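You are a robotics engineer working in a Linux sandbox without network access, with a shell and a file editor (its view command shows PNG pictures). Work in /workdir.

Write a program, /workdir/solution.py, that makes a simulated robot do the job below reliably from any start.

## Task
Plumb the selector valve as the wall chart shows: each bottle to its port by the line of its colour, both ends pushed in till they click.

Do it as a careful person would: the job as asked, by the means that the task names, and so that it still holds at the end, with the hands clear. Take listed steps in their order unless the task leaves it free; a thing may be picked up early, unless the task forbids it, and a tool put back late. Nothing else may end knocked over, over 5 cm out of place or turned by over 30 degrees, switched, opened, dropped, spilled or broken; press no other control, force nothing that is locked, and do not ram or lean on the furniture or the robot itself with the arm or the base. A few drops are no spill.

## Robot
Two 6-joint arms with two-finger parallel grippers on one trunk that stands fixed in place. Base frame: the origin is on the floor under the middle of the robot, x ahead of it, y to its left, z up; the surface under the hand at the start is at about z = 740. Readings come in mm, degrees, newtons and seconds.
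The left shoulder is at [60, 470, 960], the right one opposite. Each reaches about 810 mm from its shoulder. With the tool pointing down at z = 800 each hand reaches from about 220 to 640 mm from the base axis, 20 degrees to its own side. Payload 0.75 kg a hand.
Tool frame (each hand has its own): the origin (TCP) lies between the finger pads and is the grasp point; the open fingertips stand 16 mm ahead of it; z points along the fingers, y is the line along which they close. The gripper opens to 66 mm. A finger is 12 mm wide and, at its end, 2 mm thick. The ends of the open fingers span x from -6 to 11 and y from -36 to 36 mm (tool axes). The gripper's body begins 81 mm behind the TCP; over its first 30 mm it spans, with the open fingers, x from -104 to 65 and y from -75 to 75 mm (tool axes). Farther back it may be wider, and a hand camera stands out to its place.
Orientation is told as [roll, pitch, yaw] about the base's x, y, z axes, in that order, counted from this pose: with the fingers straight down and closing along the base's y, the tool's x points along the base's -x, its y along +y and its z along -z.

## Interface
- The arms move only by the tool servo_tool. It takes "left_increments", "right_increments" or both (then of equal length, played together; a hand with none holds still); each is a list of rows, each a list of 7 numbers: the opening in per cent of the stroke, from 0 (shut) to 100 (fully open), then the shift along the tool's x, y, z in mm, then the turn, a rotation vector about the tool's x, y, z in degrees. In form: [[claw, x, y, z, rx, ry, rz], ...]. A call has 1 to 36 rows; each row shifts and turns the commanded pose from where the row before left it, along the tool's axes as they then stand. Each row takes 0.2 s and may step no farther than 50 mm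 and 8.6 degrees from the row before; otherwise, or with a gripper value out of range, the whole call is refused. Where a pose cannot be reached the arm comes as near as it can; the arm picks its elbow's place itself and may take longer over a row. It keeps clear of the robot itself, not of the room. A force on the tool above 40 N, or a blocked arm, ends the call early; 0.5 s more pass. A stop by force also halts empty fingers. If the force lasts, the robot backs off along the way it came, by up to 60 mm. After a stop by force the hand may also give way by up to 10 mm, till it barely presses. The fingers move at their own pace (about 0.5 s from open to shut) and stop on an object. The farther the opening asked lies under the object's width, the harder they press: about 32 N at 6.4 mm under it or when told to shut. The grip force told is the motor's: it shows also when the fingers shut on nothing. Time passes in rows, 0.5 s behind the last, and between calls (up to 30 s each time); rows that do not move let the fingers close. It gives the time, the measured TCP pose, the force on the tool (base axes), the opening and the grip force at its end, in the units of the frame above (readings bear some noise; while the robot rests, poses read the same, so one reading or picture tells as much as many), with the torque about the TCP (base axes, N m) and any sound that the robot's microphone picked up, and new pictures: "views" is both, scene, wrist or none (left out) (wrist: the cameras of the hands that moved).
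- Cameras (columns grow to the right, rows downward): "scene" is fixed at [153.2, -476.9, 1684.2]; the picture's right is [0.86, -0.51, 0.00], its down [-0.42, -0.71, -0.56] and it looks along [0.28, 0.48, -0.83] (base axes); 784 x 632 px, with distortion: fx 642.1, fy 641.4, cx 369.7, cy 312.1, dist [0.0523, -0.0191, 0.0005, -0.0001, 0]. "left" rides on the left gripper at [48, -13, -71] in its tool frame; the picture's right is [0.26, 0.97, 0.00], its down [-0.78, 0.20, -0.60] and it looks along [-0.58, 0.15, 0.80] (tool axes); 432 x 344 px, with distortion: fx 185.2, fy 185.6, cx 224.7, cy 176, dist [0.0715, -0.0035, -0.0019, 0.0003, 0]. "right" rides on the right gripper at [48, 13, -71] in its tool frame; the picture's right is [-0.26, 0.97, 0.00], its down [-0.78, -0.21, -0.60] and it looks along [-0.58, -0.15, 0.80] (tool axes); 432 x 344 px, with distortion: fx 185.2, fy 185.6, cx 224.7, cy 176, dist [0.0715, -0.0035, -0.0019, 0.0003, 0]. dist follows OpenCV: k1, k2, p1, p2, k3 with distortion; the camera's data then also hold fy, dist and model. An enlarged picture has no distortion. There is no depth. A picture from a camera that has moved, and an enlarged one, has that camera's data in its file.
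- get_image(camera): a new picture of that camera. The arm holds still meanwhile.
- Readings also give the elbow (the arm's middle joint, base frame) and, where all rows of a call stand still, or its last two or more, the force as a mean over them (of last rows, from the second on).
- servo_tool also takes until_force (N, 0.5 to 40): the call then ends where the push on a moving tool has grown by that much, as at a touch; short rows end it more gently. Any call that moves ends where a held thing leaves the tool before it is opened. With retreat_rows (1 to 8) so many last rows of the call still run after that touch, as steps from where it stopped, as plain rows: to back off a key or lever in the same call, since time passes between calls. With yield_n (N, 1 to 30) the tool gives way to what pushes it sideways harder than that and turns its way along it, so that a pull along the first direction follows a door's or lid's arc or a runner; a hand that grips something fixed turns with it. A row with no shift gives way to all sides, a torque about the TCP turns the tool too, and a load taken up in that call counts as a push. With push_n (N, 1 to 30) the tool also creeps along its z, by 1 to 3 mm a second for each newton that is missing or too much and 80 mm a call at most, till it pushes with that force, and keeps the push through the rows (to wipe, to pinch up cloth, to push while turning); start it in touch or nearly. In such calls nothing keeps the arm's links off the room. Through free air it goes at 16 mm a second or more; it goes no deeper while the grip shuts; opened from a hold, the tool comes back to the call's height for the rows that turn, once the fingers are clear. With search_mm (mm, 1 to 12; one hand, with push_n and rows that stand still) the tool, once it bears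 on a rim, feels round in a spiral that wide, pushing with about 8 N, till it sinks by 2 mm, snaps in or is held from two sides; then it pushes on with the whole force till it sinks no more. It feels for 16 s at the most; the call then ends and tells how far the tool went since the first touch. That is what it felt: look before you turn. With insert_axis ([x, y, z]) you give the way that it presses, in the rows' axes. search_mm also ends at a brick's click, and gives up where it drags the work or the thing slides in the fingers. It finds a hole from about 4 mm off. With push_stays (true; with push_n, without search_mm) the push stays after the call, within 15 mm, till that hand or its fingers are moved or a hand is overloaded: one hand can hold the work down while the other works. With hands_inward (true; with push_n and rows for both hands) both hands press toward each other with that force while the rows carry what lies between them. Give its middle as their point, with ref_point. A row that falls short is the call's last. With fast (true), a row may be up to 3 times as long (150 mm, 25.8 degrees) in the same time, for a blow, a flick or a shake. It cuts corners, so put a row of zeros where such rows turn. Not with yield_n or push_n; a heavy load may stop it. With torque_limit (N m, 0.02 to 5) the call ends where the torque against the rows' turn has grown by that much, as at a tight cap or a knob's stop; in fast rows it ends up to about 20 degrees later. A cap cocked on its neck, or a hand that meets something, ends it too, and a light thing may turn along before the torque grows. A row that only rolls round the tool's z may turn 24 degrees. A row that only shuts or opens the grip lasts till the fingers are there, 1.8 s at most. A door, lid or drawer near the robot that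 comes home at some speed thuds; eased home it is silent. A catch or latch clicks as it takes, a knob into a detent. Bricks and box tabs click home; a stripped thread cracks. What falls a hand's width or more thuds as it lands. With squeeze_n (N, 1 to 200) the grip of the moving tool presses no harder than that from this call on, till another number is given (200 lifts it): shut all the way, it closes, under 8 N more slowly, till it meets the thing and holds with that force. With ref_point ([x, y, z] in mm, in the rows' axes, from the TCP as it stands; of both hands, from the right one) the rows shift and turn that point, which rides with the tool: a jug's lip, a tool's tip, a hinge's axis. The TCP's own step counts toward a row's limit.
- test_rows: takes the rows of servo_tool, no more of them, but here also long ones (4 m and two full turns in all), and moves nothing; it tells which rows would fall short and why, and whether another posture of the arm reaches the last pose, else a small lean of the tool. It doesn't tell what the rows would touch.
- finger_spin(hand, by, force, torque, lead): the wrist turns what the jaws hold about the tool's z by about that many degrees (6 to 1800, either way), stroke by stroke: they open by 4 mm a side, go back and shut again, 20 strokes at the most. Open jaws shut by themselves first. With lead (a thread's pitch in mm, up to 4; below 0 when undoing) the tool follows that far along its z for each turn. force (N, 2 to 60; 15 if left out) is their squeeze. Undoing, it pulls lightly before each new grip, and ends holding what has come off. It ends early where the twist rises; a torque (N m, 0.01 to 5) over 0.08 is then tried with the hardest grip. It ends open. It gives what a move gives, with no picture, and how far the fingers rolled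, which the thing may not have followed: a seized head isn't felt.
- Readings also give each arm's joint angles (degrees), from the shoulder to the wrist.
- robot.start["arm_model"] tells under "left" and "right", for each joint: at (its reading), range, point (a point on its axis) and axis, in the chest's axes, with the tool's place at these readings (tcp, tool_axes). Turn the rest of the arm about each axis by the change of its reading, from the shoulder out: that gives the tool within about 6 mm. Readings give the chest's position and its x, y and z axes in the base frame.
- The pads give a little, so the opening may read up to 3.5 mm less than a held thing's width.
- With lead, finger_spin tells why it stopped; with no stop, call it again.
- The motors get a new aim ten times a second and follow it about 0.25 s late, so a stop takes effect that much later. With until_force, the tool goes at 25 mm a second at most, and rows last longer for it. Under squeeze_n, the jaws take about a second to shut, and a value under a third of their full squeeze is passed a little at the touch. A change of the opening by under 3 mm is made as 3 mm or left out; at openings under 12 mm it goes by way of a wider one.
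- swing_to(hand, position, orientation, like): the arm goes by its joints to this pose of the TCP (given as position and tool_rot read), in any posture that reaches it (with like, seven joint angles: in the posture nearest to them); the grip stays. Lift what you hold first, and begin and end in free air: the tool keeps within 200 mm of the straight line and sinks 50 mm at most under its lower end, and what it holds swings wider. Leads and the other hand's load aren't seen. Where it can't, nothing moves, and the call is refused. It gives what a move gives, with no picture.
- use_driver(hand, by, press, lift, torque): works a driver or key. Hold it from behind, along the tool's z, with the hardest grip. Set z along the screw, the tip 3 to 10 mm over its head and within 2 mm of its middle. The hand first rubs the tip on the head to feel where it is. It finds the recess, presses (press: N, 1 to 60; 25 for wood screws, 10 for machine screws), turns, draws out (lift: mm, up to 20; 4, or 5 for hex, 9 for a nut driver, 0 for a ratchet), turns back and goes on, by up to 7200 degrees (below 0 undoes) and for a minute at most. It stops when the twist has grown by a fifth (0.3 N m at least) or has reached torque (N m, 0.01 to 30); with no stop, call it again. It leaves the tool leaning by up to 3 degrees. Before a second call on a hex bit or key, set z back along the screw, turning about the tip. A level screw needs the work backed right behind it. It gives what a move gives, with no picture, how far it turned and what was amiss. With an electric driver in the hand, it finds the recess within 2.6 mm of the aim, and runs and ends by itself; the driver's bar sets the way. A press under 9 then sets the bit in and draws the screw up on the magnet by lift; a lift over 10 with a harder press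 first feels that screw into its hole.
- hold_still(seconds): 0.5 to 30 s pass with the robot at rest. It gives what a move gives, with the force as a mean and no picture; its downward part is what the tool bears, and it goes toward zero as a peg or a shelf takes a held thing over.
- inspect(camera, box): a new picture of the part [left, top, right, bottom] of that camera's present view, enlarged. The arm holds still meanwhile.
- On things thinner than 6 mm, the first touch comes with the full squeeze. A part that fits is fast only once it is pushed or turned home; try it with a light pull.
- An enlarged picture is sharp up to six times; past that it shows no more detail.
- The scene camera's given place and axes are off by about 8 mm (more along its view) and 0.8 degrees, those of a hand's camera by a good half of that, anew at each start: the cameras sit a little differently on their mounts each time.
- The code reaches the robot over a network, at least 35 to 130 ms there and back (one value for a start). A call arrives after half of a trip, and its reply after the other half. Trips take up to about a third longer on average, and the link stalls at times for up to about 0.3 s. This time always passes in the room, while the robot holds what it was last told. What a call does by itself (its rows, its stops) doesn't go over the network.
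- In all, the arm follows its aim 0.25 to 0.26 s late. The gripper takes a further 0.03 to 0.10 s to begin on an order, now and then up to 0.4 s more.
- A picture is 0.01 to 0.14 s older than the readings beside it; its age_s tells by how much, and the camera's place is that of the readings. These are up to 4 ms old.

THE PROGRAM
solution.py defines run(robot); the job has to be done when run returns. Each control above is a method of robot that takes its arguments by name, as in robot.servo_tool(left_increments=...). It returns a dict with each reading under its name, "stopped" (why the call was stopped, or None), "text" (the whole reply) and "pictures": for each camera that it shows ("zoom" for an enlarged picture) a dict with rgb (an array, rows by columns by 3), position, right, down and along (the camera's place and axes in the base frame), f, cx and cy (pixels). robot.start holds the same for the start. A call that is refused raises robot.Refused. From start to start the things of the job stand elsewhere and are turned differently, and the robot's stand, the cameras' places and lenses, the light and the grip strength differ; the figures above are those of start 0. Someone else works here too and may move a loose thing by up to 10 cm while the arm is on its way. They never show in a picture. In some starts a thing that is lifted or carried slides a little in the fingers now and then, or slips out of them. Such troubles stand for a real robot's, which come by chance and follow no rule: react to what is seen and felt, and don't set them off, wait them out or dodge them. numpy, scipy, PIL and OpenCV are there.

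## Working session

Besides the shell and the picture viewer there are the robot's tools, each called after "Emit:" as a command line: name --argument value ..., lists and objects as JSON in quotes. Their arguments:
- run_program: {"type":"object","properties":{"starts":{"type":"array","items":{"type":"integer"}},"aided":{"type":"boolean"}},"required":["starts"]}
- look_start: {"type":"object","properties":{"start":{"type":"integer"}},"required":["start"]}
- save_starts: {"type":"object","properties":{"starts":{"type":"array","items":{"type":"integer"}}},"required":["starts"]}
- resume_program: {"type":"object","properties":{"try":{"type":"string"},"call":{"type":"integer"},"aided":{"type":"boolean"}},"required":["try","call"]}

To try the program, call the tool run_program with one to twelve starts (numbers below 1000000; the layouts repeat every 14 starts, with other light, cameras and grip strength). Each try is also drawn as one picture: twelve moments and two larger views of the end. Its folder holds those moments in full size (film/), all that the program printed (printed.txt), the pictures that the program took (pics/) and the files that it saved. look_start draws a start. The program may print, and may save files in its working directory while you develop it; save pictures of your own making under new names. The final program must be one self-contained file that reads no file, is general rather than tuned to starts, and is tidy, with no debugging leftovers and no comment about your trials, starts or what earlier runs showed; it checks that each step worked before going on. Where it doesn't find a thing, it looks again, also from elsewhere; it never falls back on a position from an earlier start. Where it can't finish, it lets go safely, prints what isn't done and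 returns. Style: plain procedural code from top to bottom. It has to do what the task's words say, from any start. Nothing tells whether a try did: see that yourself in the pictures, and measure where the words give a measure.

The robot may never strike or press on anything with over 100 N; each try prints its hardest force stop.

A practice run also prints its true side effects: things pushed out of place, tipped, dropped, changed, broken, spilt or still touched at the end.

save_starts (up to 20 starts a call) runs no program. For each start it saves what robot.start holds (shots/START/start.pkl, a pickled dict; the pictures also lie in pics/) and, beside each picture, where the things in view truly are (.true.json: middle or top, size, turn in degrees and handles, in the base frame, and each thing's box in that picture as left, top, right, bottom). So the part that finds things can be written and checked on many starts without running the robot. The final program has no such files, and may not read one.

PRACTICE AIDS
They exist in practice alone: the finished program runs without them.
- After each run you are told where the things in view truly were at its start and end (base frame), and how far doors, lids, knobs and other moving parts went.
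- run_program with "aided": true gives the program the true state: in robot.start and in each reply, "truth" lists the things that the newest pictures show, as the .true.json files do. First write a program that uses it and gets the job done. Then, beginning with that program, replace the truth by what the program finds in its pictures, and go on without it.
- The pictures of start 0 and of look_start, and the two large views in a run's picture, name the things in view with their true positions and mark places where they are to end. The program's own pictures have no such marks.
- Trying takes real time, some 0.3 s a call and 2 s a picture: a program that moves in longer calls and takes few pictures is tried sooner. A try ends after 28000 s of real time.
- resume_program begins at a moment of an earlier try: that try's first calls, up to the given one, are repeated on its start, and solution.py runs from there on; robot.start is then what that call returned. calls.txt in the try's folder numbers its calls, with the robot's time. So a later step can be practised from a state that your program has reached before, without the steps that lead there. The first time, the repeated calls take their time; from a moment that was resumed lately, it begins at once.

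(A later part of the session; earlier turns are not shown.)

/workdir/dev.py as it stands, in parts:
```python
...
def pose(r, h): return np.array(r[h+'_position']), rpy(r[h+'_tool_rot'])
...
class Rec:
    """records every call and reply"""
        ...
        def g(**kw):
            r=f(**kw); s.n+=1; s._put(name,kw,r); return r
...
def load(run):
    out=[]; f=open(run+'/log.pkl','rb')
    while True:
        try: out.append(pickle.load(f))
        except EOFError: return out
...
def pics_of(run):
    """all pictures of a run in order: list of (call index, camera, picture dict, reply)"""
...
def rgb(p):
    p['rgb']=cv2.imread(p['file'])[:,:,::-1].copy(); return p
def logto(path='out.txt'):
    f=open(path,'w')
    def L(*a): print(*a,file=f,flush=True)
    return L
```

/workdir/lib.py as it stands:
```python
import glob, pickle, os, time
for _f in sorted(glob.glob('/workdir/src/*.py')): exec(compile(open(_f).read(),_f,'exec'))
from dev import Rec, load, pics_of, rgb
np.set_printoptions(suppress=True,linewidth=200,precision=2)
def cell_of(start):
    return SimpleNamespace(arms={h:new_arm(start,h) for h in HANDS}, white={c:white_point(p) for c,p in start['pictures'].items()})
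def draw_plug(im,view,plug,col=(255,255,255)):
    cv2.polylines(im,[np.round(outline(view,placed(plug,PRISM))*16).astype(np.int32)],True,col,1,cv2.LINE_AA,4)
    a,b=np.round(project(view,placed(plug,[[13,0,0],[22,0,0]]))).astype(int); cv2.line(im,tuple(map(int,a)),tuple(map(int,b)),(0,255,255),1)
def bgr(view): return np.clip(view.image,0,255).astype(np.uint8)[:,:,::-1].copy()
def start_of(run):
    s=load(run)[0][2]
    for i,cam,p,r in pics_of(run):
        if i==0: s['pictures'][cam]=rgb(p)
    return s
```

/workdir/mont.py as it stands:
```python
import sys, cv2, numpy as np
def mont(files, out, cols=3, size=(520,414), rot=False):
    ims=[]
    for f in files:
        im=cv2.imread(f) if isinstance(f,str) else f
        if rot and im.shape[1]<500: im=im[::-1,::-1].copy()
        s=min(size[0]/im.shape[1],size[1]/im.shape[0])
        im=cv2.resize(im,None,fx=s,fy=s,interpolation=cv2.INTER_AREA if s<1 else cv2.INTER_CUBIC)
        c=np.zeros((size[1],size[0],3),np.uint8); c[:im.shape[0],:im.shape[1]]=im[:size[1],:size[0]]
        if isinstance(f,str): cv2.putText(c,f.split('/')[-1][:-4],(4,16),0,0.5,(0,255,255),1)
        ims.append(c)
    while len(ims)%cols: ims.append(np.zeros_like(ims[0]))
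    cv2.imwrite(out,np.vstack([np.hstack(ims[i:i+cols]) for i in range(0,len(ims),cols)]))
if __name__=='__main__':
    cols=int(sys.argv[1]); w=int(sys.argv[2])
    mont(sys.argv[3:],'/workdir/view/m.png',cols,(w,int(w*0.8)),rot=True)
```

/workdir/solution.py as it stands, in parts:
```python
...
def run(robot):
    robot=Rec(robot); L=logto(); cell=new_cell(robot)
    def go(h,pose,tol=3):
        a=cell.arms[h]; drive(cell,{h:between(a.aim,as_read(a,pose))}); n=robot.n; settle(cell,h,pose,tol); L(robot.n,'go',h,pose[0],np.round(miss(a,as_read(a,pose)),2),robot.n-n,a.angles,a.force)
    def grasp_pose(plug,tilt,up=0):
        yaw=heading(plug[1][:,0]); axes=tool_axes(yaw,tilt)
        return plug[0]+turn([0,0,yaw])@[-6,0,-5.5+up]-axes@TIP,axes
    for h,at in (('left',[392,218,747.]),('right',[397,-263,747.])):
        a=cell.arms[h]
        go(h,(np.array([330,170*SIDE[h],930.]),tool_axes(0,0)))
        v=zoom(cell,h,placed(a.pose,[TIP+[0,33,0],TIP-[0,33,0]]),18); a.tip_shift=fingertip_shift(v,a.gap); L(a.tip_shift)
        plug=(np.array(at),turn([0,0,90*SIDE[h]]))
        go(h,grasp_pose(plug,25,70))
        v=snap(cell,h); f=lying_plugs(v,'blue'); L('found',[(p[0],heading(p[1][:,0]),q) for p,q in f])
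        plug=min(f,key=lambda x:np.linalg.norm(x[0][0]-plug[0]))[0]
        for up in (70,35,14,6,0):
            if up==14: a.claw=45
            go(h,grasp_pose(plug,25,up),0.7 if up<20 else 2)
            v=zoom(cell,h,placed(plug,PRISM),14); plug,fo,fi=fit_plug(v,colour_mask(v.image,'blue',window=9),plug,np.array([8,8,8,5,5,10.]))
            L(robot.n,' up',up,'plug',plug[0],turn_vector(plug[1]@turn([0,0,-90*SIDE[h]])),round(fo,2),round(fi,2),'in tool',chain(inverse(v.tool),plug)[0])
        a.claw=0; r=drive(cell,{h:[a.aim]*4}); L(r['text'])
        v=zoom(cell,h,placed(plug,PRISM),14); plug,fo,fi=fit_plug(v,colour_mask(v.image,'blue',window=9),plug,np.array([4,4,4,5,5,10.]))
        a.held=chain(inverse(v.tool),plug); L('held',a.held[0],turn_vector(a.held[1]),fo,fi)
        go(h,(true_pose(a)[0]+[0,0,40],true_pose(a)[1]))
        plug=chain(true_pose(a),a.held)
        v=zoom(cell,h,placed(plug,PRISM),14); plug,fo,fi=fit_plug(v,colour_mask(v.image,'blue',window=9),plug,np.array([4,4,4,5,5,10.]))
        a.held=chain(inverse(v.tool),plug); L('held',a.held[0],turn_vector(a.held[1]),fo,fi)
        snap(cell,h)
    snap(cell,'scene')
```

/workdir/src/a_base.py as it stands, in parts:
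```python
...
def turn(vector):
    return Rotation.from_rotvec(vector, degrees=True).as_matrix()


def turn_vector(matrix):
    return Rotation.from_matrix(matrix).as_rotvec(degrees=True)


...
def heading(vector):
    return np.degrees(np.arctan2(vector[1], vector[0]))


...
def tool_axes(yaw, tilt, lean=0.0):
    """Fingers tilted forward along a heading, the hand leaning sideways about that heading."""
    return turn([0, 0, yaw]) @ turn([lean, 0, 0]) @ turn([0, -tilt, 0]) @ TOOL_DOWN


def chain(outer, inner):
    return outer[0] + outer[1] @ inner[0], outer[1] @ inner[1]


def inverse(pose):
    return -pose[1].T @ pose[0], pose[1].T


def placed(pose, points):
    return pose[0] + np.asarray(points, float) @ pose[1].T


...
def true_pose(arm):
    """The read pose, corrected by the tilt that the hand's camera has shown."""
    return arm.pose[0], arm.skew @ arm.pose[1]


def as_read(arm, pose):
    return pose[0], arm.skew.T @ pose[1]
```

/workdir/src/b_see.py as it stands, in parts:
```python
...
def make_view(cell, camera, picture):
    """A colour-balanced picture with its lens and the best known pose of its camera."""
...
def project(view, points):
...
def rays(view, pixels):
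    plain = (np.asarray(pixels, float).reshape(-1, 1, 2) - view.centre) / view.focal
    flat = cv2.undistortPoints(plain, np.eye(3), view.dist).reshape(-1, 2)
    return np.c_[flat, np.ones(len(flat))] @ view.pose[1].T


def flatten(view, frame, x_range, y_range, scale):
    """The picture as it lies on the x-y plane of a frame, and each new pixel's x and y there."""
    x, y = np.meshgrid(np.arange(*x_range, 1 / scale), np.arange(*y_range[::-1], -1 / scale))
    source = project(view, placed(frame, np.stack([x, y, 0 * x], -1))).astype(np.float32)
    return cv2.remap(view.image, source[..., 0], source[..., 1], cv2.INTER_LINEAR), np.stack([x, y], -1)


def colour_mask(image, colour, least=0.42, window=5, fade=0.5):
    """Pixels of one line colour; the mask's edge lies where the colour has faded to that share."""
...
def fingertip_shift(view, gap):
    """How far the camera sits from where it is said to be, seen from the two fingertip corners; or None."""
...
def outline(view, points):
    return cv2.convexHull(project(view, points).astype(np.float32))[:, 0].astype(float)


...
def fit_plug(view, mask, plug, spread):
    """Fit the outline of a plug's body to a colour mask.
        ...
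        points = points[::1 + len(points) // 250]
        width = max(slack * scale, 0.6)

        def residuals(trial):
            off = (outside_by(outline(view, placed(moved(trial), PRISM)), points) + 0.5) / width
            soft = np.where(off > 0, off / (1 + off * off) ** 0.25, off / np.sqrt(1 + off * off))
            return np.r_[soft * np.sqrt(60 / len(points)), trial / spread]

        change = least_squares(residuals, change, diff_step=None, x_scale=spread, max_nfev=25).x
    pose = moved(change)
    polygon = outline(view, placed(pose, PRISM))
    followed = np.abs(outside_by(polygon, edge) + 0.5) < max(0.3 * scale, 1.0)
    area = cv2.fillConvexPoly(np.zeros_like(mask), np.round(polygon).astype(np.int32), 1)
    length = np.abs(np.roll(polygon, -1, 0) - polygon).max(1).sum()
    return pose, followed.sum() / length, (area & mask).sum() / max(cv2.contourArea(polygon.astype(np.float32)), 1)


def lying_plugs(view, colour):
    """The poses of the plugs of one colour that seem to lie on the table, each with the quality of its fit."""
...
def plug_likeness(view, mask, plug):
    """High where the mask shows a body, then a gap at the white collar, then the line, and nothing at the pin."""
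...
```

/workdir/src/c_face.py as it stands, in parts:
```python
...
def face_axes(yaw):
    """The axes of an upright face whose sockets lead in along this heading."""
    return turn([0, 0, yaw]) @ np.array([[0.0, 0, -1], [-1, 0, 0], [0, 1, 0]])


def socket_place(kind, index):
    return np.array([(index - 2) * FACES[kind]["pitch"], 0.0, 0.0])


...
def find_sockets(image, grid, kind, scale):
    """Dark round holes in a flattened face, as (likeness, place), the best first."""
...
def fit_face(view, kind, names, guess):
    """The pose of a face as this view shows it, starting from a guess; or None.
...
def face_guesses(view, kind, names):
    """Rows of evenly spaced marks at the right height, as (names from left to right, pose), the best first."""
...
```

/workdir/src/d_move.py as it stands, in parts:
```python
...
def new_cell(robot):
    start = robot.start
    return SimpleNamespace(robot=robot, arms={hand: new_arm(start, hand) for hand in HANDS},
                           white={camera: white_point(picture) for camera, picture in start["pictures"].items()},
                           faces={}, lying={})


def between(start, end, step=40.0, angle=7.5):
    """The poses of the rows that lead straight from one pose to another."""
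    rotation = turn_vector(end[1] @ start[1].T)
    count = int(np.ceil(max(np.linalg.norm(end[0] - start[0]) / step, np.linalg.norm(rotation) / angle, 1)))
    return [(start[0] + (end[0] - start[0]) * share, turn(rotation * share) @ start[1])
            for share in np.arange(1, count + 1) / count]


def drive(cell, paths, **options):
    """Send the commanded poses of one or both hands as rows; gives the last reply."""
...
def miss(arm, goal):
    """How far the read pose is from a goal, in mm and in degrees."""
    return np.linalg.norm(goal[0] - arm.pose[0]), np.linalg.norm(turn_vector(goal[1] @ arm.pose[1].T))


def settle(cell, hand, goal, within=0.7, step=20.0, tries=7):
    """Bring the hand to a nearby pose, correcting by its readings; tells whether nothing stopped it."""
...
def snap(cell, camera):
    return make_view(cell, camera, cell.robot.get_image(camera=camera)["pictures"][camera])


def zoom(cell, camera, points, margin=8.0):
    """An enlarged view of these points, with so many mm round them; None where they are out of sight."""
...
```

Emit:
run_program --starts '[0]' --aided true

```text
start 0: the program crashed; ended at 7 s after 6 calls; force stops 0; side effects: none; picture: runs/007_start0/film.png
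truly, at the start (base frame, mm): green line middle [237.0, 9.0, 743.0]; green connector middle [227.0, 250.0, 747.0], turned -2.0 degrees; red line middle [272.0, -30.0, 743.0]; red connector middle [261.0, 210.0, 747.0], turned -10.0 degrees; red connector middle [283.0, -271.0, 747.0], turned -3.0 degrees; purple line middle [327.0, -22.0, 743.0]; purple connector middle [325.0, 219.0, 747.0], turned -7.0 degrees; purple connector middle [328.0, -263.0, 747.0], turned -4.0 degrees; yellow line middle [358.0, -55.0, 743.0]; yellow connector middle [356.0, 186.0, 747.0], turned -7.0 degrees; yellow connector middle [359.0, -295.0, 747.0], turned -6.0 degrees; blue line middle [395.0, -23.0, 743.0]; blue connector middle [392.0, 218.0, 747.0], turned -5.0 degrees; blue connector middle [397.0, -263.0, 747.0], turned -6.0 degrees; bottle station middle [538.0, 138.0, 826.0], turned -62.0 degrees; selector valve middle [601.0, -161.0, 797.0], turned -83.0 degrees
truly, at the end (base frame, mm): green line middle [237.0, 9.0, 743.0]; green connector middle [227.0, 250.0, 747.0], turned -2.0 degrees; red line middle [272.0, -30.0, 743.0]; red connector middle [261.0, 210.0, 747.0], turned -10.0 degrees; red connector middle [283.0, -271.0, 747.0], turned -3.0 degrees; purple line middle [327.0, -22.0, 743.0]; purple connector middle [325.0, 219.0, 747.0], turned -7.0 degrees; purple connector middle [328.0, -263.0, 747.0], turned -4.0 degrees; yellow line middle [358.0, -55.0, 743.0]; yellow connector middle [356.0, 186.0, 747.0], turned -7.0 degrees; yellow connector middle [359.0, -295.0, 747.0], turned -6.0 degrees; blue line middle [395.0, -23.0, 743.0]; blue connector middle [392.0, 218.0, 747.0], turned -5.0 degrees; blue connector middle [397.0, -263.0, 747.0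], turned -6.0 degrees; bottle station middle [538.0, 138.0, 826.0], turned -62.0 degrees; selector valve middle [601.0, -161.0, 797.0], turned -83.0 degrees
Traceback (most recent call last):
  File "solution.py", line 18, in run
    plug=min(f,key=lambda x:np.linalg.norm(x[0][0]-plug[0]))[0]
         ~~~^^^^^^^^^^^^^^^^^^^^^^^^^^^^^^^^^^^^^^^^^^^^^^^^
ValueError: min() iterable argument is empty
```

```bash
cd /workdir; cat runs/007_start0/out.txt; ls runs/007_start0/pics/*.png; rm -f view/m.png; python3 mont.py 2 800 runs/007_start0/pics/00[1-9]*.png
```

```text
2 go left [330. 170. 930.] [2.18 0.62] 1 [47.85 12.07 99.43  0.16 67.96 47.95] [ 4.5 -5.  -0.2]
[-0.65  7.05  2.4 ]
5 go left [392.   213.61 829.35] [0.65 0.3 ] 1 [ 45.67  35.28  86.85 -17.52  76.97 142.79] [-2.3  2.   0.8]
found []
runs/007_start0/pics/000_left.png
runs/007_start0/pics/000_right.png
runs/007_start0/pics/000_scene.png
runs/007_start0/pics/003_zoom.png
runs/007_start0/pics/007_left.png
```

View /workdir/view/m.png

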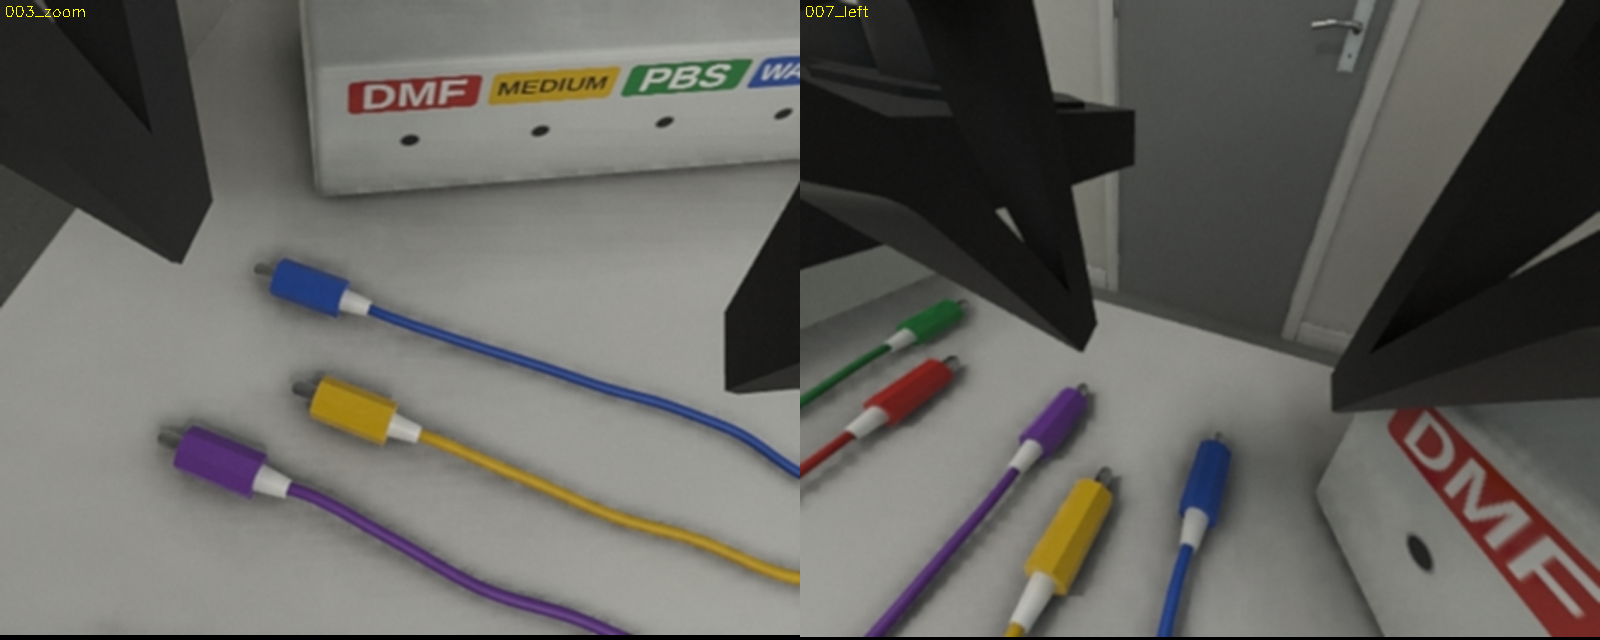

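```bash
cd /workdir; cat > t10.py <<'EOF'
from lib import *
run='runs/007_start0'
s=start_of(run); cell=cell_of(s); cell.arms['left'].tip_shift=np.array([-0.65,7.05,2.4])
ps=pics_of(run); i,cam,p,r=ps[-1]
v=make_view(cell,'left',rgb(p)); im=cv2.resize(bgr(v),None,fx=3,fy=3,interpolation=cv2.INTER_CUBIC)
print(v.pose[0])
ms=[]
for c in HUES:
    mask=colour_mask(v.image,c); ms.append(mask)
    level = TABLE + PLUG_RADIUS
    rows, columns = np.nonzero(mask)
    depth = (level - v.pose[0][2]) / np.minimum(rays(v, np.c_[columns, rows])[:, 2], -1e-3)
    thickness = np.zeros(mask.shape, np.float32)
    thickness[rows, columns] = cv2.distanceTransform(mask, cv2.DIST_L2, 5)[rows, columns] * depth / v.focal[0]
    count, labels, _, centres = cv2.connectedComponentsWithStats((thickness > 3.8).astype(np.uint8))
    for label in range(1,count):
        ray = rays(v, centres[label])[0]; centre = v.pose[0] + ray * (level - v.pose[0][2]) / ray[2]
        guesses = [(centre, turn([0, 0, yaw])) for yaw in range(0, 360, 10)]
        guess = max(guesses, key=lambda pose: plug_likeness(v, mask, pose))
        plug, followed, fill = fit_plug(v, mask, guess, np.array([15, 15, 15, 5, 4, 20.0]))
        print(c,centre,heading(guess[1][:,0]),thickness[labels==label].max(),'->',plug[0],heading(plug[1][:,0]),followed,fill)
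        cv2.polylines(im,[np.round((outline(v,placed(plug,PRISM))*3+1)).astype(np.int32)],True,(255,255,255),1)
cv2.imwrite('view/m.png',np.hstack([im[::-1,::-1][400:],cv2.resize(sum(ms)*255,None,fx=3,fy=3,interpolation=0)[::-1,::-1,None].repeat(3,2)[400:,:900]]))
EOF
rm -f view/m.png; python3 t10.py
```

```text
[398.14 142.06 871.51]
red [512.84 227.75 746.5 ] -120.00000000000001 10.3195 -> [512.84 227.75 746.5 ] -120.00000008729245 0.05752583954958826 0.43561555600045215
red [515.55 252.1  746.5 ] -40.00000000000002 4.8764887 -> [515.55 252.1  746.5 ] -40.00000000000002 0.26035447899632114 0.5734767151332991
red [499.55 248.73 746.5 ] -90.00000000000001 3.9704444 -> [499.55 248.73 746.5 ] -90.00000000000001 0.24022573146541898 0.5135223643816884
red [496.14 257.39 746.5 ] 119.99999999999999 3.8940363 -> [496.14 257.39 746.5 ] 119.99999999999999 0.17801445674808392 0.5159438237367822
red [515.98 271.14 746.5 ] 50.00000000000001 6.4477844 -> [515.98 271.14 746.5 ] 50.00000000000001 0.2268545120980304 0.4951937312773424
red [494.04 267.78 746.5 ] -120.00000000000001 4.1569443 -> [494.04 267.78 746.5 ] -120.00000000000001 0.14668440727567475 0.4677488817617469
red [512.36 289.72 746.5 ] 80.0 5.123796 -> [512.36 289.72 746.5 ] 80.0 0.243455351088947 0.526713527396767
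red [498.34 288.51 746.5 ] 130.0 6.075728 -> [498.34 288.51 746.5 ] 130.0 0.3300607834410912 0.6522697605251314
red [489.35 297.87 746.5 ] 100.0 6.266425 -> [489.35 297.87 746.5 ] 100.0 0.24167334898245954 0.5802903926103207
red [258.9  239.39 746.5 ] 89.99999999999999 8.155444 -> [258.9  239.39 746.5 ] 89.99999999999999 0.6064861562488207 1.0290952692909525
yellow [358.95 202.41 746.5 ] 89.99999999999999 7.7928824 -> [358.95 202.41 746.5 ] 89.99999999999999 0.5464082075170024 0.9860030965403267
green [220.12 289.46 746.5 ] 80.0 8.61036 -> [220.12 289.46 746.5 ] 80.0 0.5720330149584695 0.9734873096016833
blue [399.6  235.52 746.5 ] 80.0 7.912237 -> [399.6  235.52 746.5 ] 80.0 0.5127720302944321 0.9485651221342718
purple [328.64 242.76 746.5 ] 80.0 7.7294574 -> [328.64 242.76 746.5 ] 80.0 0.5120734867364243 0.9525863489709555
```

View /workdir/view/m.png

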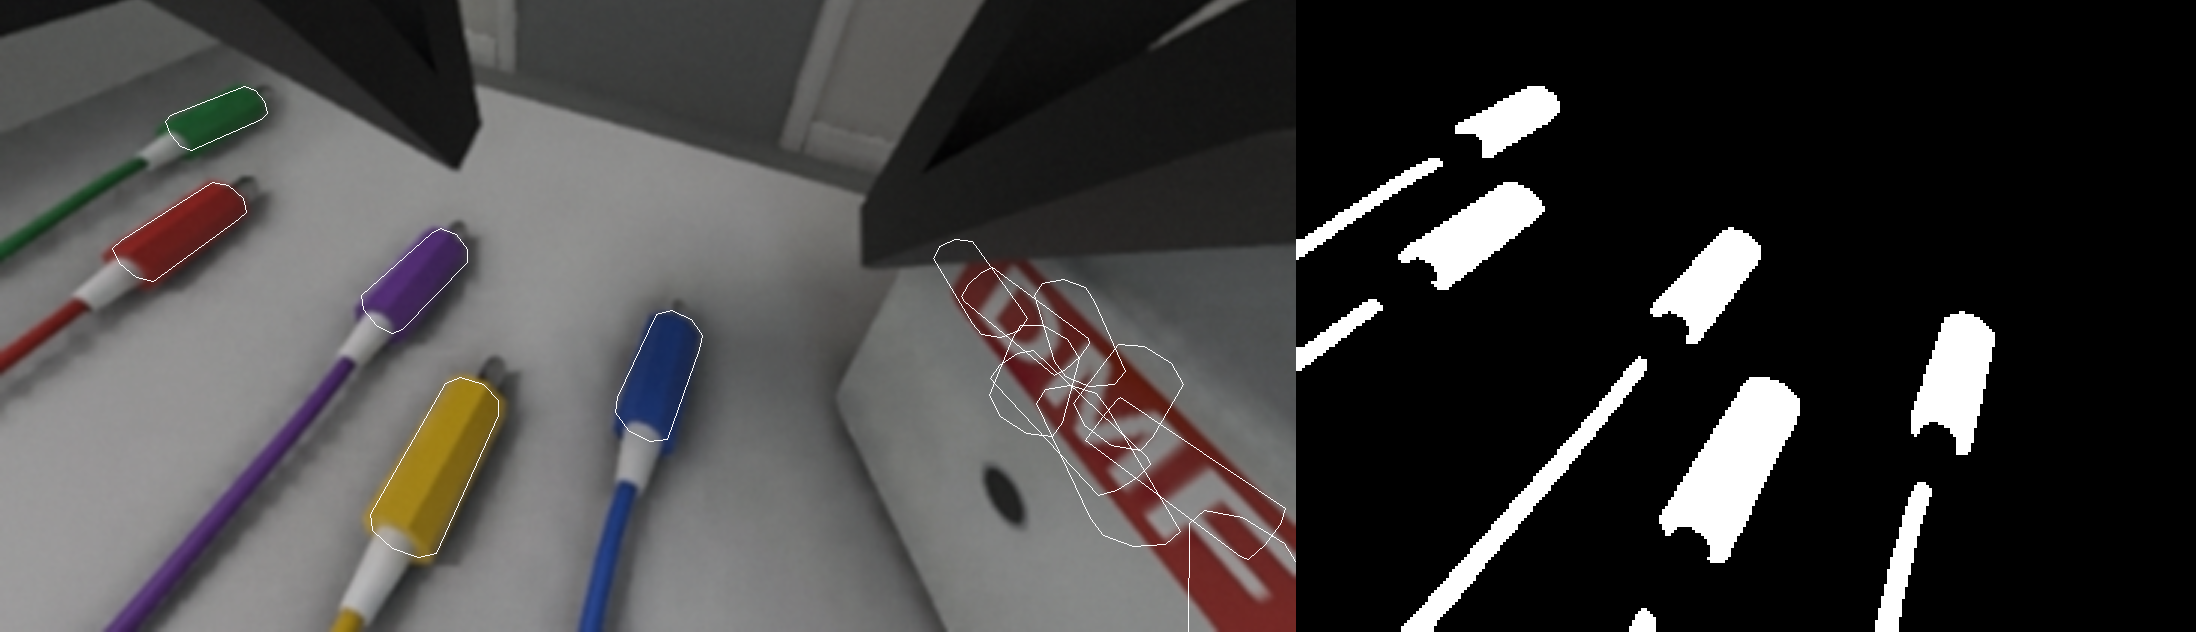

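```bash
cd /workdir; python3 - <<'EOF'
import re
s=open('src/b_see.py').read()
s=s.replace("""    return cv2.convexHull(project(view, points).astype(np.float32))[:, 0].astype(float)
""","""    pixels = project(view, points)
    return pixels[cv2.convexHull(pixels.astype(np.float32), returnPoints=False)[:, 0]]
""")
s=s.replace("least_squares(residuals, change, diff_step=None, x_scale=spread, max_nfev=25)","least_squares(residuals, change, x_scale=spread, ftol=1e-4, max_nfev=25)")
open('src/b_see.py','w').write(s)
EOF
rm -f view/m.png; time python3 t10.py | tail -6
```

```text
red [489.35 297.87 746.5 ] 100.0 6.266425 -> [458.51 242.98 791.83] 103.28465550581856 0.44896219393330894 0.4556893179503648
red [258.9  239.39 746.5 ] 89.99999999999999 8.155444 -> [271.07 229.86 757.1 ] 91.54390985445936 0.8485150489110316 0.9012386561185515
yellow [358.95 202.41 746.5 ] 89.99999999999999 7.7928824 -> [361.04 199.07 753.04] 86.52187239179467 0.882835376595037 0.9202512851472133
green [220.12 289.46 746.5 ] 80.0 8.61036 -> [235.62 275.12 757.18] 89.89143674754942 0.8682422168633026 0.895288594590617
blue [399.6  235.52 746.5 ] 80.0 7.912237 -> [399.42 226.49 756.01] 85.69988037205677 0.8497521944011024 0.8738002215617646
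purple [328.64 242.76 746.5 ] 80.0 7.7294574 -> [334.12 233.04 756.49] 86.38083926273364 0.8275815940534452 0.8682261676600302
real	0m1.152s
user	0m1.267s
sys	0m0.054s
```

View /workdir/view/m.png

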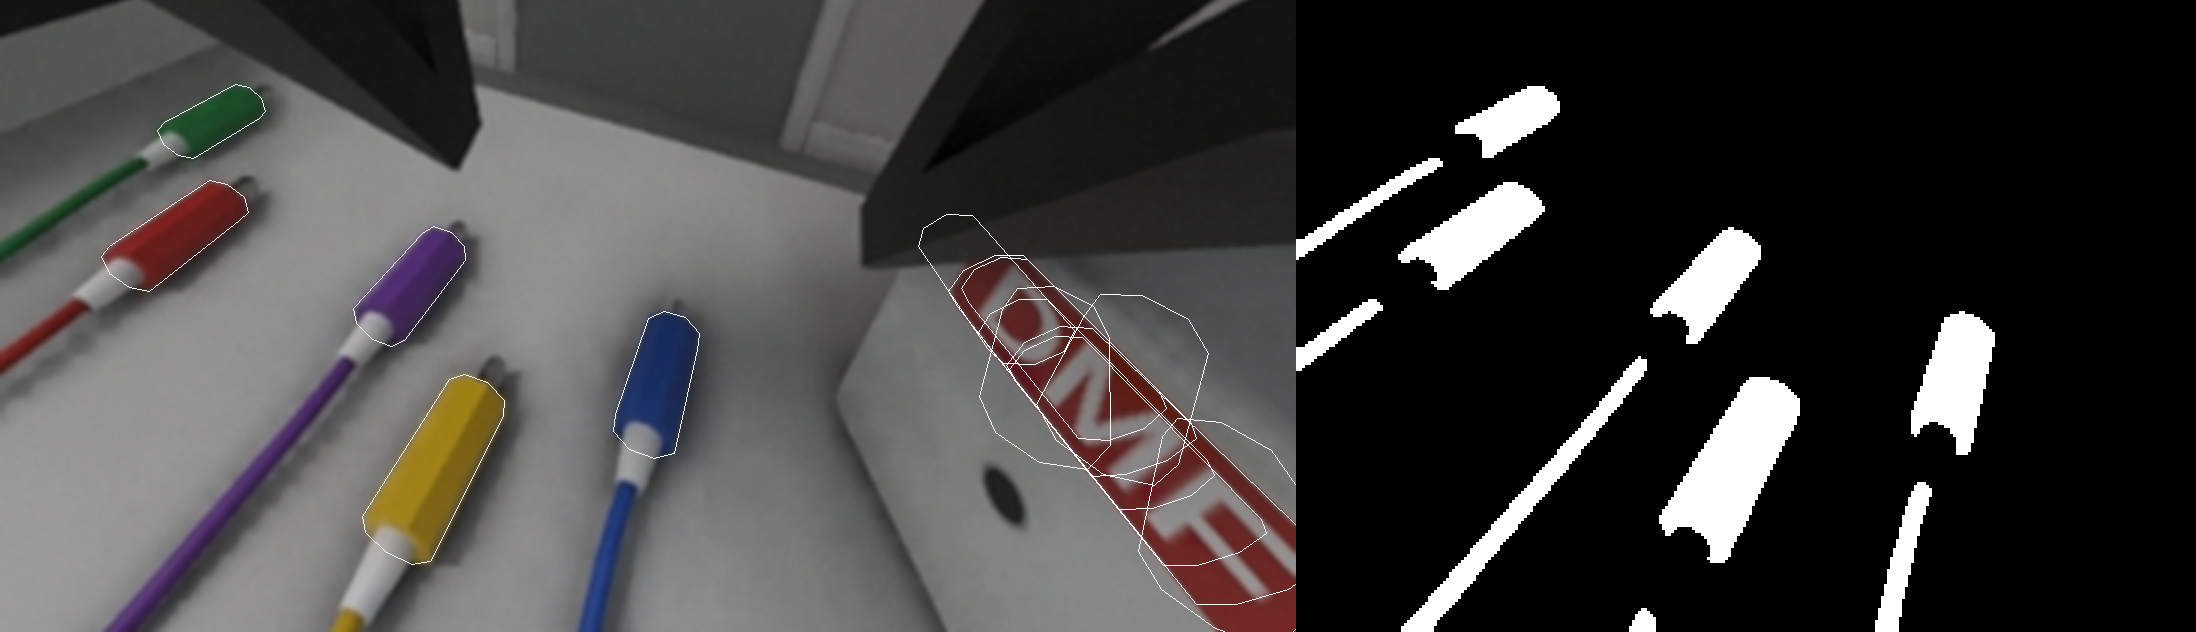

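```bash
cd /workdir; sed -i "s/\[392,218,747.\]/[325,219,747.]/; s/\[397,-263,747.\]/[328,-263,747.]/; s/'blue'/'purple'/g" solution.py
```

```text
(no output)
```

Emit:
run_program --starts '[0]' --aided true

```text
start 0: the program ran to its end; ended at 79 s after 98 calls; force stops 0; side effects: ln purple line a is still touched; picture: runs/008_start0/film.png
truly, at the start (base frame, mm): green line middle [237.0, 9.0, 743.0]; green connector middle [227.0, 250.0, 747.0], turned -2.0 degrees; red line middle [272.0, -30.0, 743.0]; red connector middle [261.0, 210.0, 747.0], turned -10.0 degrees; red connector middle [283.0, -271.0, 747.0], turned -3.0 degrees; purple line middle [327.0, -22.0, 743.0]; purple connector middle [325.0, 219.0, 747.0], turned -7.0 degrees; purple connector middle [328.0, -263.0, 747.0], turned -4.0 degrees; yellow line middle [358.0, -55.0, 743.0]; yellow connector middle [356.0, 186.0, 747.0], turned -7.0 degrees; yellow connector middle [359.0, -295.0, 747.0], turned -6.0 degrees; blue line middle [395.0, -23.0, 743.0]; blue connector middle [392.0, 218.0, 747.0], turned -5.0 degrees; blue connector middle [397.0, -263.0, 747.0], turned -6.0 degrees; bottle station middle [538.0, 138.0, 826.0], turned -62.0 degrees; selector valve middle [601.0, -161.0, 797.0], turned -83.0 degrees
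truly, at the end (base frame, mm): green line middle [237.0, 9.0, 743.0]; green connector middle [227.0, 250.0, 747.0], turned -2.0 degrees; green connector middle [247.0, -232.0, 747.0], turned -6.0 degrees; red line middle [272.0, -30.0, 743.0]; red connector middle [261.0, 210.0, 747.0], turned -10.0 degrees; red connector middle [283.0, -271.0, 747.0], turned -3.0 degrees; purple line middle [326.0, -19.0, 754.0]; purple connector middle [327.0, 215.0, 795.0], turned -47.0 degrees; purple connector middle [328.0, -258.0, 747.0], turned -7.0 degrees; yellow line middle [358.0, -55.0, 743.0]; yellow connector middle [356.0, 186.0, 747.0], turned -7.0 degrees; yellow connector middle [359.0, -295.0, 747.0], turned -6.0 degrees; blue line middle [395.0, -23.0, 743.0]; blue connector middle [392.0, 218.0, 747.0], turned -5.0 degrees; blue connector middle [397.0, -263.0, 747.0], turned -6.0 degrees; bottle station middle [538.0, 138.0, 826.0], turned -62.0 degrees
```

```bash
cd /workdir; cut -c1-700 runs/008_start0/out.txt; ls runs/008_start0/pics/*.png | wc -l; rm -f view/m.png; python3 mont.py 5 390 $(ls runs/008_start0/pics/*.png | tail -n +5)
```

```text
2 go left [330. 170. 930.] [2.18 0.62] 1 [47.85 12.07 99.43  0.16 67.96 47.95] [ 4.5 -5.  -0.2]
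[-0.65  7.05  2.4 ]
5 go left [325.   214.61 829.35] [1.34 0.51] 1 [ 51.86  28.38  99.83 -15.71  72.73 149.79] [-2.7  3.5  0.3]
found [(array([334.31, 227.7 , 755.46]), np.float64(85.25387673605668), np.float64(0.8334490259889532))]
8 go left [333.95 223.32 837.81] [0.49 0.23] 1 [ 51.06  26.59 101.05 -17.87  71.81 144.58] [ 3.6 -4.4 -1.7]
9  up 70 plug [333.71 230.01 754.16] [ 1.78 -1.65 -4.68] 0.88 0.89 in tool [29.67  0.78 78.33]
11 go left [333.35 225.63 801.51] [1.89 0.32] 1 [ 50.92  30.86 102.6  -18.79  66.38 146.58] [ 0.1 -0.5  2.1]
12  up 35 plug [333.8  227.04 753.91] [ 1.38 -0.99 -4.92] 0.88 0.87 in tool [19.2   0.03 41.54]
20 go left [333.42 222.66 780.26] [2.04 0.23] 7 [ 51.18  33.7  102.46 -18.93  63.86 147.49] [-1.8  2.8  1.9]
21  up 14 plug [333.96 225.09 753.64] [ 1.65 -0.07 -5.05] 0.77 0.8 in tool [ 9.99 -1.56 23.78]
25 go left [333.58 220.71 771.99] [0.6  0.14] 3 [ 51.39  35.05 101.69 -19.06  63.05 148.  ] [ 4.1 -3.7 -3.2]
26  up 6 plug [334.3  224.66 753.2 ] [ 2.21  0.62 -4.99] 0.69 0.74 in tool [ 3.87 -0.41 18.44]
30 go left [333.91 220.29 765.55] [0.49 0.14] 3 [ 51.33  36.09 101.32 -19.13  62.68 148.17] [ 3.2 -4.  -3.5]
31  up 0 plug [334.34 223.99 753.53] [ 2.02  0.52 -4.88] 0.62 0.7 in tool [ 2.12  0.27 12.55]
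time_s: 28.5
left_position: [334.3, 220.8, 765.9]
left_tool_rot: [0.1, -25.1, 85.0]
left_contact_force: [3.1, -3.5, 0.5]
left_mean force: [3.31, -3.95, -0.73]
left_torque: [-0.06, 0.0, 0.0]
left_finger_gap: 12.2
left_grasp_force: 31.8
left_joint angles: [51.3, 36.0, 0.0, 101.4, -19.2, 62.6, 148.2]
left_elbow: [200.1, 295.1, 1168.0]
right_position: [369.6, -195.7, 1009.9]
right_tool_rot: [-0.6, 0.4, 0.2]
right_contact_force: [-0.5, -1.1, -0.4]
right_mean force: [-0.3, -0.48, -0.27]
right_torque: [0.05, 0.01, 0.02]
right_finger_gap: 66.0
right_grasp_force: 0.2
right_joint angles: [41.7, 11.4, 0.0, 84.8, -0.2, 84.5, 41.4]
right_elbow: [148.0, -391.8, 1242.0]
left joints allow a turn about the tool's z of: [320.0, -20.0]
chest position: [0.1, -0.0, 960.0]
chest axes: [[1.0, 0.0, 0.0], [0.0, 1.0, 0.0], [0.0, 0.0, 1.0]]
held [ 2.34  0.16 12.38] [   0.58 -156.41    1.51] 0.5676301095639871 0.6515091798014805
35 go left [334.3 220.8 805.9] [2.11 0.75] 1 [ 51.39  30.77 101.21 -18.22  68.5  145.9 ] [-0.5  0.8 -2.9]
held [ 2.01  0.24 12.81] [   0.31 -156.87    1.12] 0.6752855621052282 0.7281875780071991
41 go right [ 330. -170.  930.] [0.82 0.14] 3 [47.98 12.86 98.41  0.12 68.83 47.99] [-2.8 -3.9 -1.5]
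[-7.19 -3.34  3.19]
44 go right [ 328.   -258.61  829.35] [1.77 0.48] 1 [ 47.84  24.05 108.02 -17.78  68.44 147.35] [0.8 0.7 1.2]
found [(array([ 334.6 , -256.82,  751.24]), np.float64(91.95536938658901), np.float64(0.7122727050516846))]
53 go right [ 334.75 -261.21  833.59] [ 11.05 125.53] 7 [ 34.58  27.92 101.07   2.3   77.02 175.19] [-2.3 -0.2  0.6]
54  up 70 plug [ 350.01 -252.19  785.34] [  -1.36   -6.06 -177.37] 0.31 0.31 in tool [41.3  -3.79 29.15]
62 go right [ 350.21 -256.58  832.69] [ 23.89 117.99] 7 [ 30.3   28.01 101.07   6.82  76.89 175.14] [-1.1 -0.7  1. ]
63  up 35 plug [ 366.4  -253.63  811.53] [  -0.44    0.73 -169.71] 0.09 0.26 in tool [39.09 -7.69  2.08]
71 go right [ 367.19 -257.95  837.88] [ 36.26 103.78] 7 [ 26.42  28.   101.83  10.89  76.06 175.31] [2.1 0.1 2. ]
72  up 14 plug [ 382.8  -262.23  831.08] [   2.67    3.54 -174.86] 0.14 0.14 in tool [ 37.61  -9.24 -19.91]
80 go right [ 383.2  -266.6   849.43] [ 49.06 103.38] 7 [ 23.15  28.03 102.97  14.33  75.01 175.4 ] [1.8 1.3 0.6]
81  up 6 plug [ 391.5  -269.21  838.36] [ -3.3   -7.35 179.51] 0.33 0.06 in tool [ 37.56 -14.43 -30.06]
89 go right [ 391.48 -273.6   850.71] [ 56.77 103.29] 7 [ 19.93  27.94 104.67  17.72  73.69 175.25] [ 4.1  1.5 -0.2]
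90  up 0 plug [ 392.27 -276.73  833.66] [ -8.36  -7.15 177.33] 0.31 0.06 in tool [ 36.89 -19.61 -26.57]
time_s: 75.5
left_position: [335.8, 217.6, 814.5]
left_tool_rot: [-0.3, -24.7, 85.0]
left_contact_force: [0.4, -0.5, -1.7]
left_mean force: [0.47, -0.82, -0.98]
left_torque: [0.0, -0.05, -0.02]
left_finger_gap: 12.2
left_grasp_force: 32.1
left_joint angles: [51.4, 29.9, 0.0, 100.6, -18.2, 68.7, 145.9]
left_elbow: [185.1, 313.0, 1190.9]
right_position: [351.7, -302.2, 821.7]
right_tool_rot: [-16.9, -25.7, -160.6]
right_contact_force: [2.4, 1.5, -0.1]
right_mean force: [2.44, 1.34, -0.36]
right_torque: [-0.02, 0.04, 0.03]
right_finger_gap: 0.0
right_grasp_force: 24.7
right_joint angles: [19.9, 27.9, 0.0, 104.7, 17.9, 73.7, 175.3]
right_elbow: [242.1, -404.0, 1196.9]
right joints allow a turn about the tool's z of: [0.0, -350.0]
chest position: [0.1, -0.0, 960.0]
chest axes: [[1.0, 0.0, 0.0], [0.0, 1.0, 0.0], [0.0, 0.0, 1.0]]
held [ 36.39 -16.53 -28.97] [118.53 -87.21 -29.28] 0.3271077578033082 0.05640430949373251
95 go right [ 351.7 -302.2  861.7] [2.92 1.39] 2 [ 19.2   22.73 104.27  17.85  78.35 175.49] [-0.4 -0.1 -2.2]
held [ 39.01  -9.04 -32.55] [119.22 -85.34 -30.53] 0.16645461390955027 0.05191707504155027
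24
```

View /workdir/view/m.png

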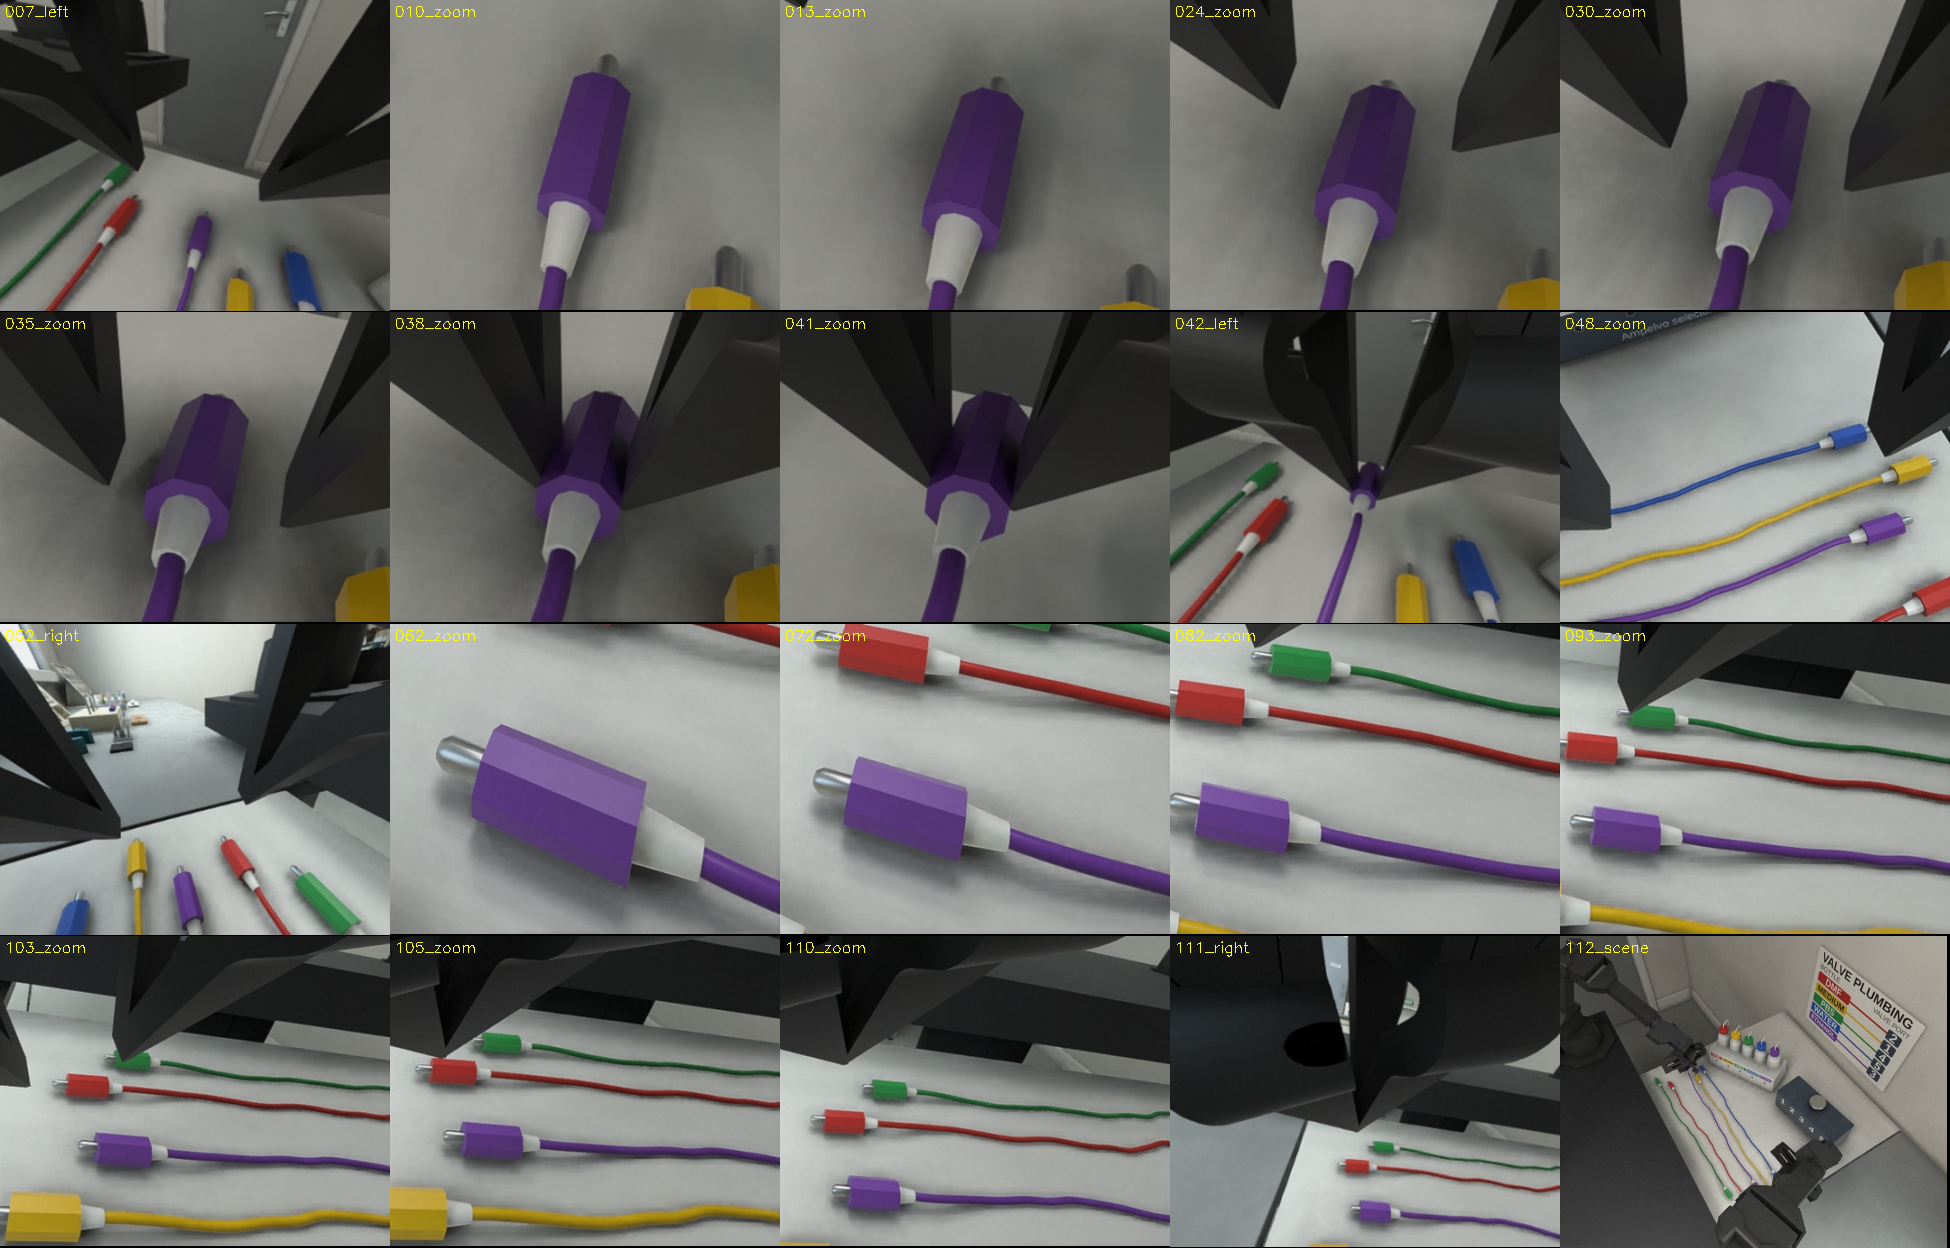

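```bash
cd /workdir; cat >> lib.py <<'EOF'
def checkpoint(cell,name,**extra):
    d={k:v for k,v in vars(cell).items() if k!='robot'}
    st=dict(cell.robot.start)
    pickle.dump((d,st,extra,cell.robot.n),open(f'ck_{name}_{cell.robot.n}.pkl','wb'))
def restore(robot,path):
    d,st,extra,n=pickle.load(open(path,'rb')); now=robot.start; robot.start=st
    return SimpleNamespace(robot=robot,**d),extra
def brief(text):
    keep=[l for l in text.splitlines() if not l.startswith(('left_','right_','chest','time_s')) and 'joints allow' not in l]
    return ' | '.join(keep)
EOF
cat > solution.py <<'EOF'
import sys; sys.path.insert(0,'/workdir')
from lib import *
from dev import logto
def run(robot):
    robot=Rec(robot); L=logto(); cell=new_cell(robot)
    def go(h,pose,tol=3):
        a=cell.arms[h]; drive(cell,{h:between(a.aim,as_read(a,pose))}); n=robot.n; settle(cell,h,pose,tol); L(robot.n,'go',h,pose[0],np.round(miss(a,as_read(a,pose)),2),robot.n-n,a.angles,a.force)
    def grasp_pose(plug,tilt,up=0):
        yaw=heading(plug[1][:,0]); axes=tool_axes(yaw,tilt)
        return plug[0]+turn([0,0,yaw])@[-6,0,-5.5+up]-axes@TIP,axes
    h='left'; colour='yellow'; at=[356,186,747.]; kind='station'; index=1
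    a=cell.arms[h]
    go(h,(np.array([330,170*SIDE[h],930.]),tool_axes(0,0)))
    v=zoom(cell,h,placed(a.pose,[TIP+[0,33,0],TIP-[0,33,0]]),18); a.tip_shift=fingertip_shift(v,a.gap); L(a.tip_shift)
    go(h,(np.array([340,150*SIDE[h],950.]),tool_axes(0,40)))
    v=snap(cell,h); g=face_guesses(v,kind,None); L(len(g))
    for names,guess in g[:4]:
        v=zoom(cell,h,placed(guess,[[-135,0,0],[135,0,0],[-135,40,0],[135,40,0]]),15); face=fit_face(v,kind,names,guess); L(names,guess[0],face)
        if face: break
    plug=(np.array(at),turn([0,0,90*SIDE[h]]))
    go(h,grasp_pose(plug,25,70))
    v=snap(cell,h); f=lying_plugs(v,colour); L('found',[(p[0],heading(p[1][:,0]),q) for p,q in f])
    plug=min(f,key=lambda x:np.linalg.norm(x[0][0]-plug[0]))[0]
    for up in (35,12,0):
        if up==12: a.claw=45
        go(h,grasp_pose(plug,25,up),0.7 if up<10 else 2)
        v=zoom(cell,h,placed(plug,PRISM),14); plug,fo,fi=fit_plug(v,colour_mask(v.image,colour,window=9),plug,np.array([8,8,8,5,5,10.]))
        L(robot.n,' up',up,'plug',plug[0],turn_vector(plug[1]@turn([0,0,-90*SIDE[h]])),round(fo,2),round(fi,2),'in tool',chain(inverse(v.tool),plug)[0])
    a.claw=0; r=drive(cell,{h:[a.aim]*4}); a.held=chain(inverse(v.tool),plug)
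    def hand_check():
        plug=chain(true_pose(a),a.held)
        v=zoom(cell,h,placed(plug,PRISM),8); plug,fo,fi=fit_plug(v,colour_mask(v.image,colour,window=9),plug,np.array([4,4,4,5,5,10.]))
        a.held=chain(inverse(v.tool),plug); L('held',a.held[0],turn_vector(a.held[1]),fo,fi)
    go(h,(true_pose(a)[0]+[0,-15,70],true_pose(a)[1])); hand_check()
    def before(face,off,up,side=0):
        yaw=heading(-face[1][:,2]); A=face_axes(yaw)
        return chain((placed(face,socket_place(kind,index))+A@[side,up,22+off],turn([0,0,yaw])),inverse(a.held))
    for off,up in ((30,90),(20,70),(10,40),(10,25),(12,0)):
        go(h,before(face,off,up),0.7 if up<50 else 2)
        snap(cell,h)
        s=socket_place(kind,index)
        v=zoom(cell,h,placed(face,s+np.array([[-60,-10,0],[110 if up>60 else 60,-10,0],[-60,35,0],[60,35,0]])),8); f2=fit_face(v,kind,names,face)
        if f2: face=f2; L('  face',placed(face,s),turn_vector(f2[1]@face_axes(heading(-f2[1][:,2])).T),heading(-f2[1][:,2]),len(v.pairs[0]))
        image,grid=flatten(v,face,(-135,135),(-15,15),3.0); L('  sockets',[(round(float(q),2),p) for q,p in find_sockets(image,grid,kind,3.0)])
    zoom(cell,h,[placed(face,s)],20)
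    hand_check()
    checkpoint(cell,'pre',face=face,names=names)
EOF
```

```text
(no output)
```

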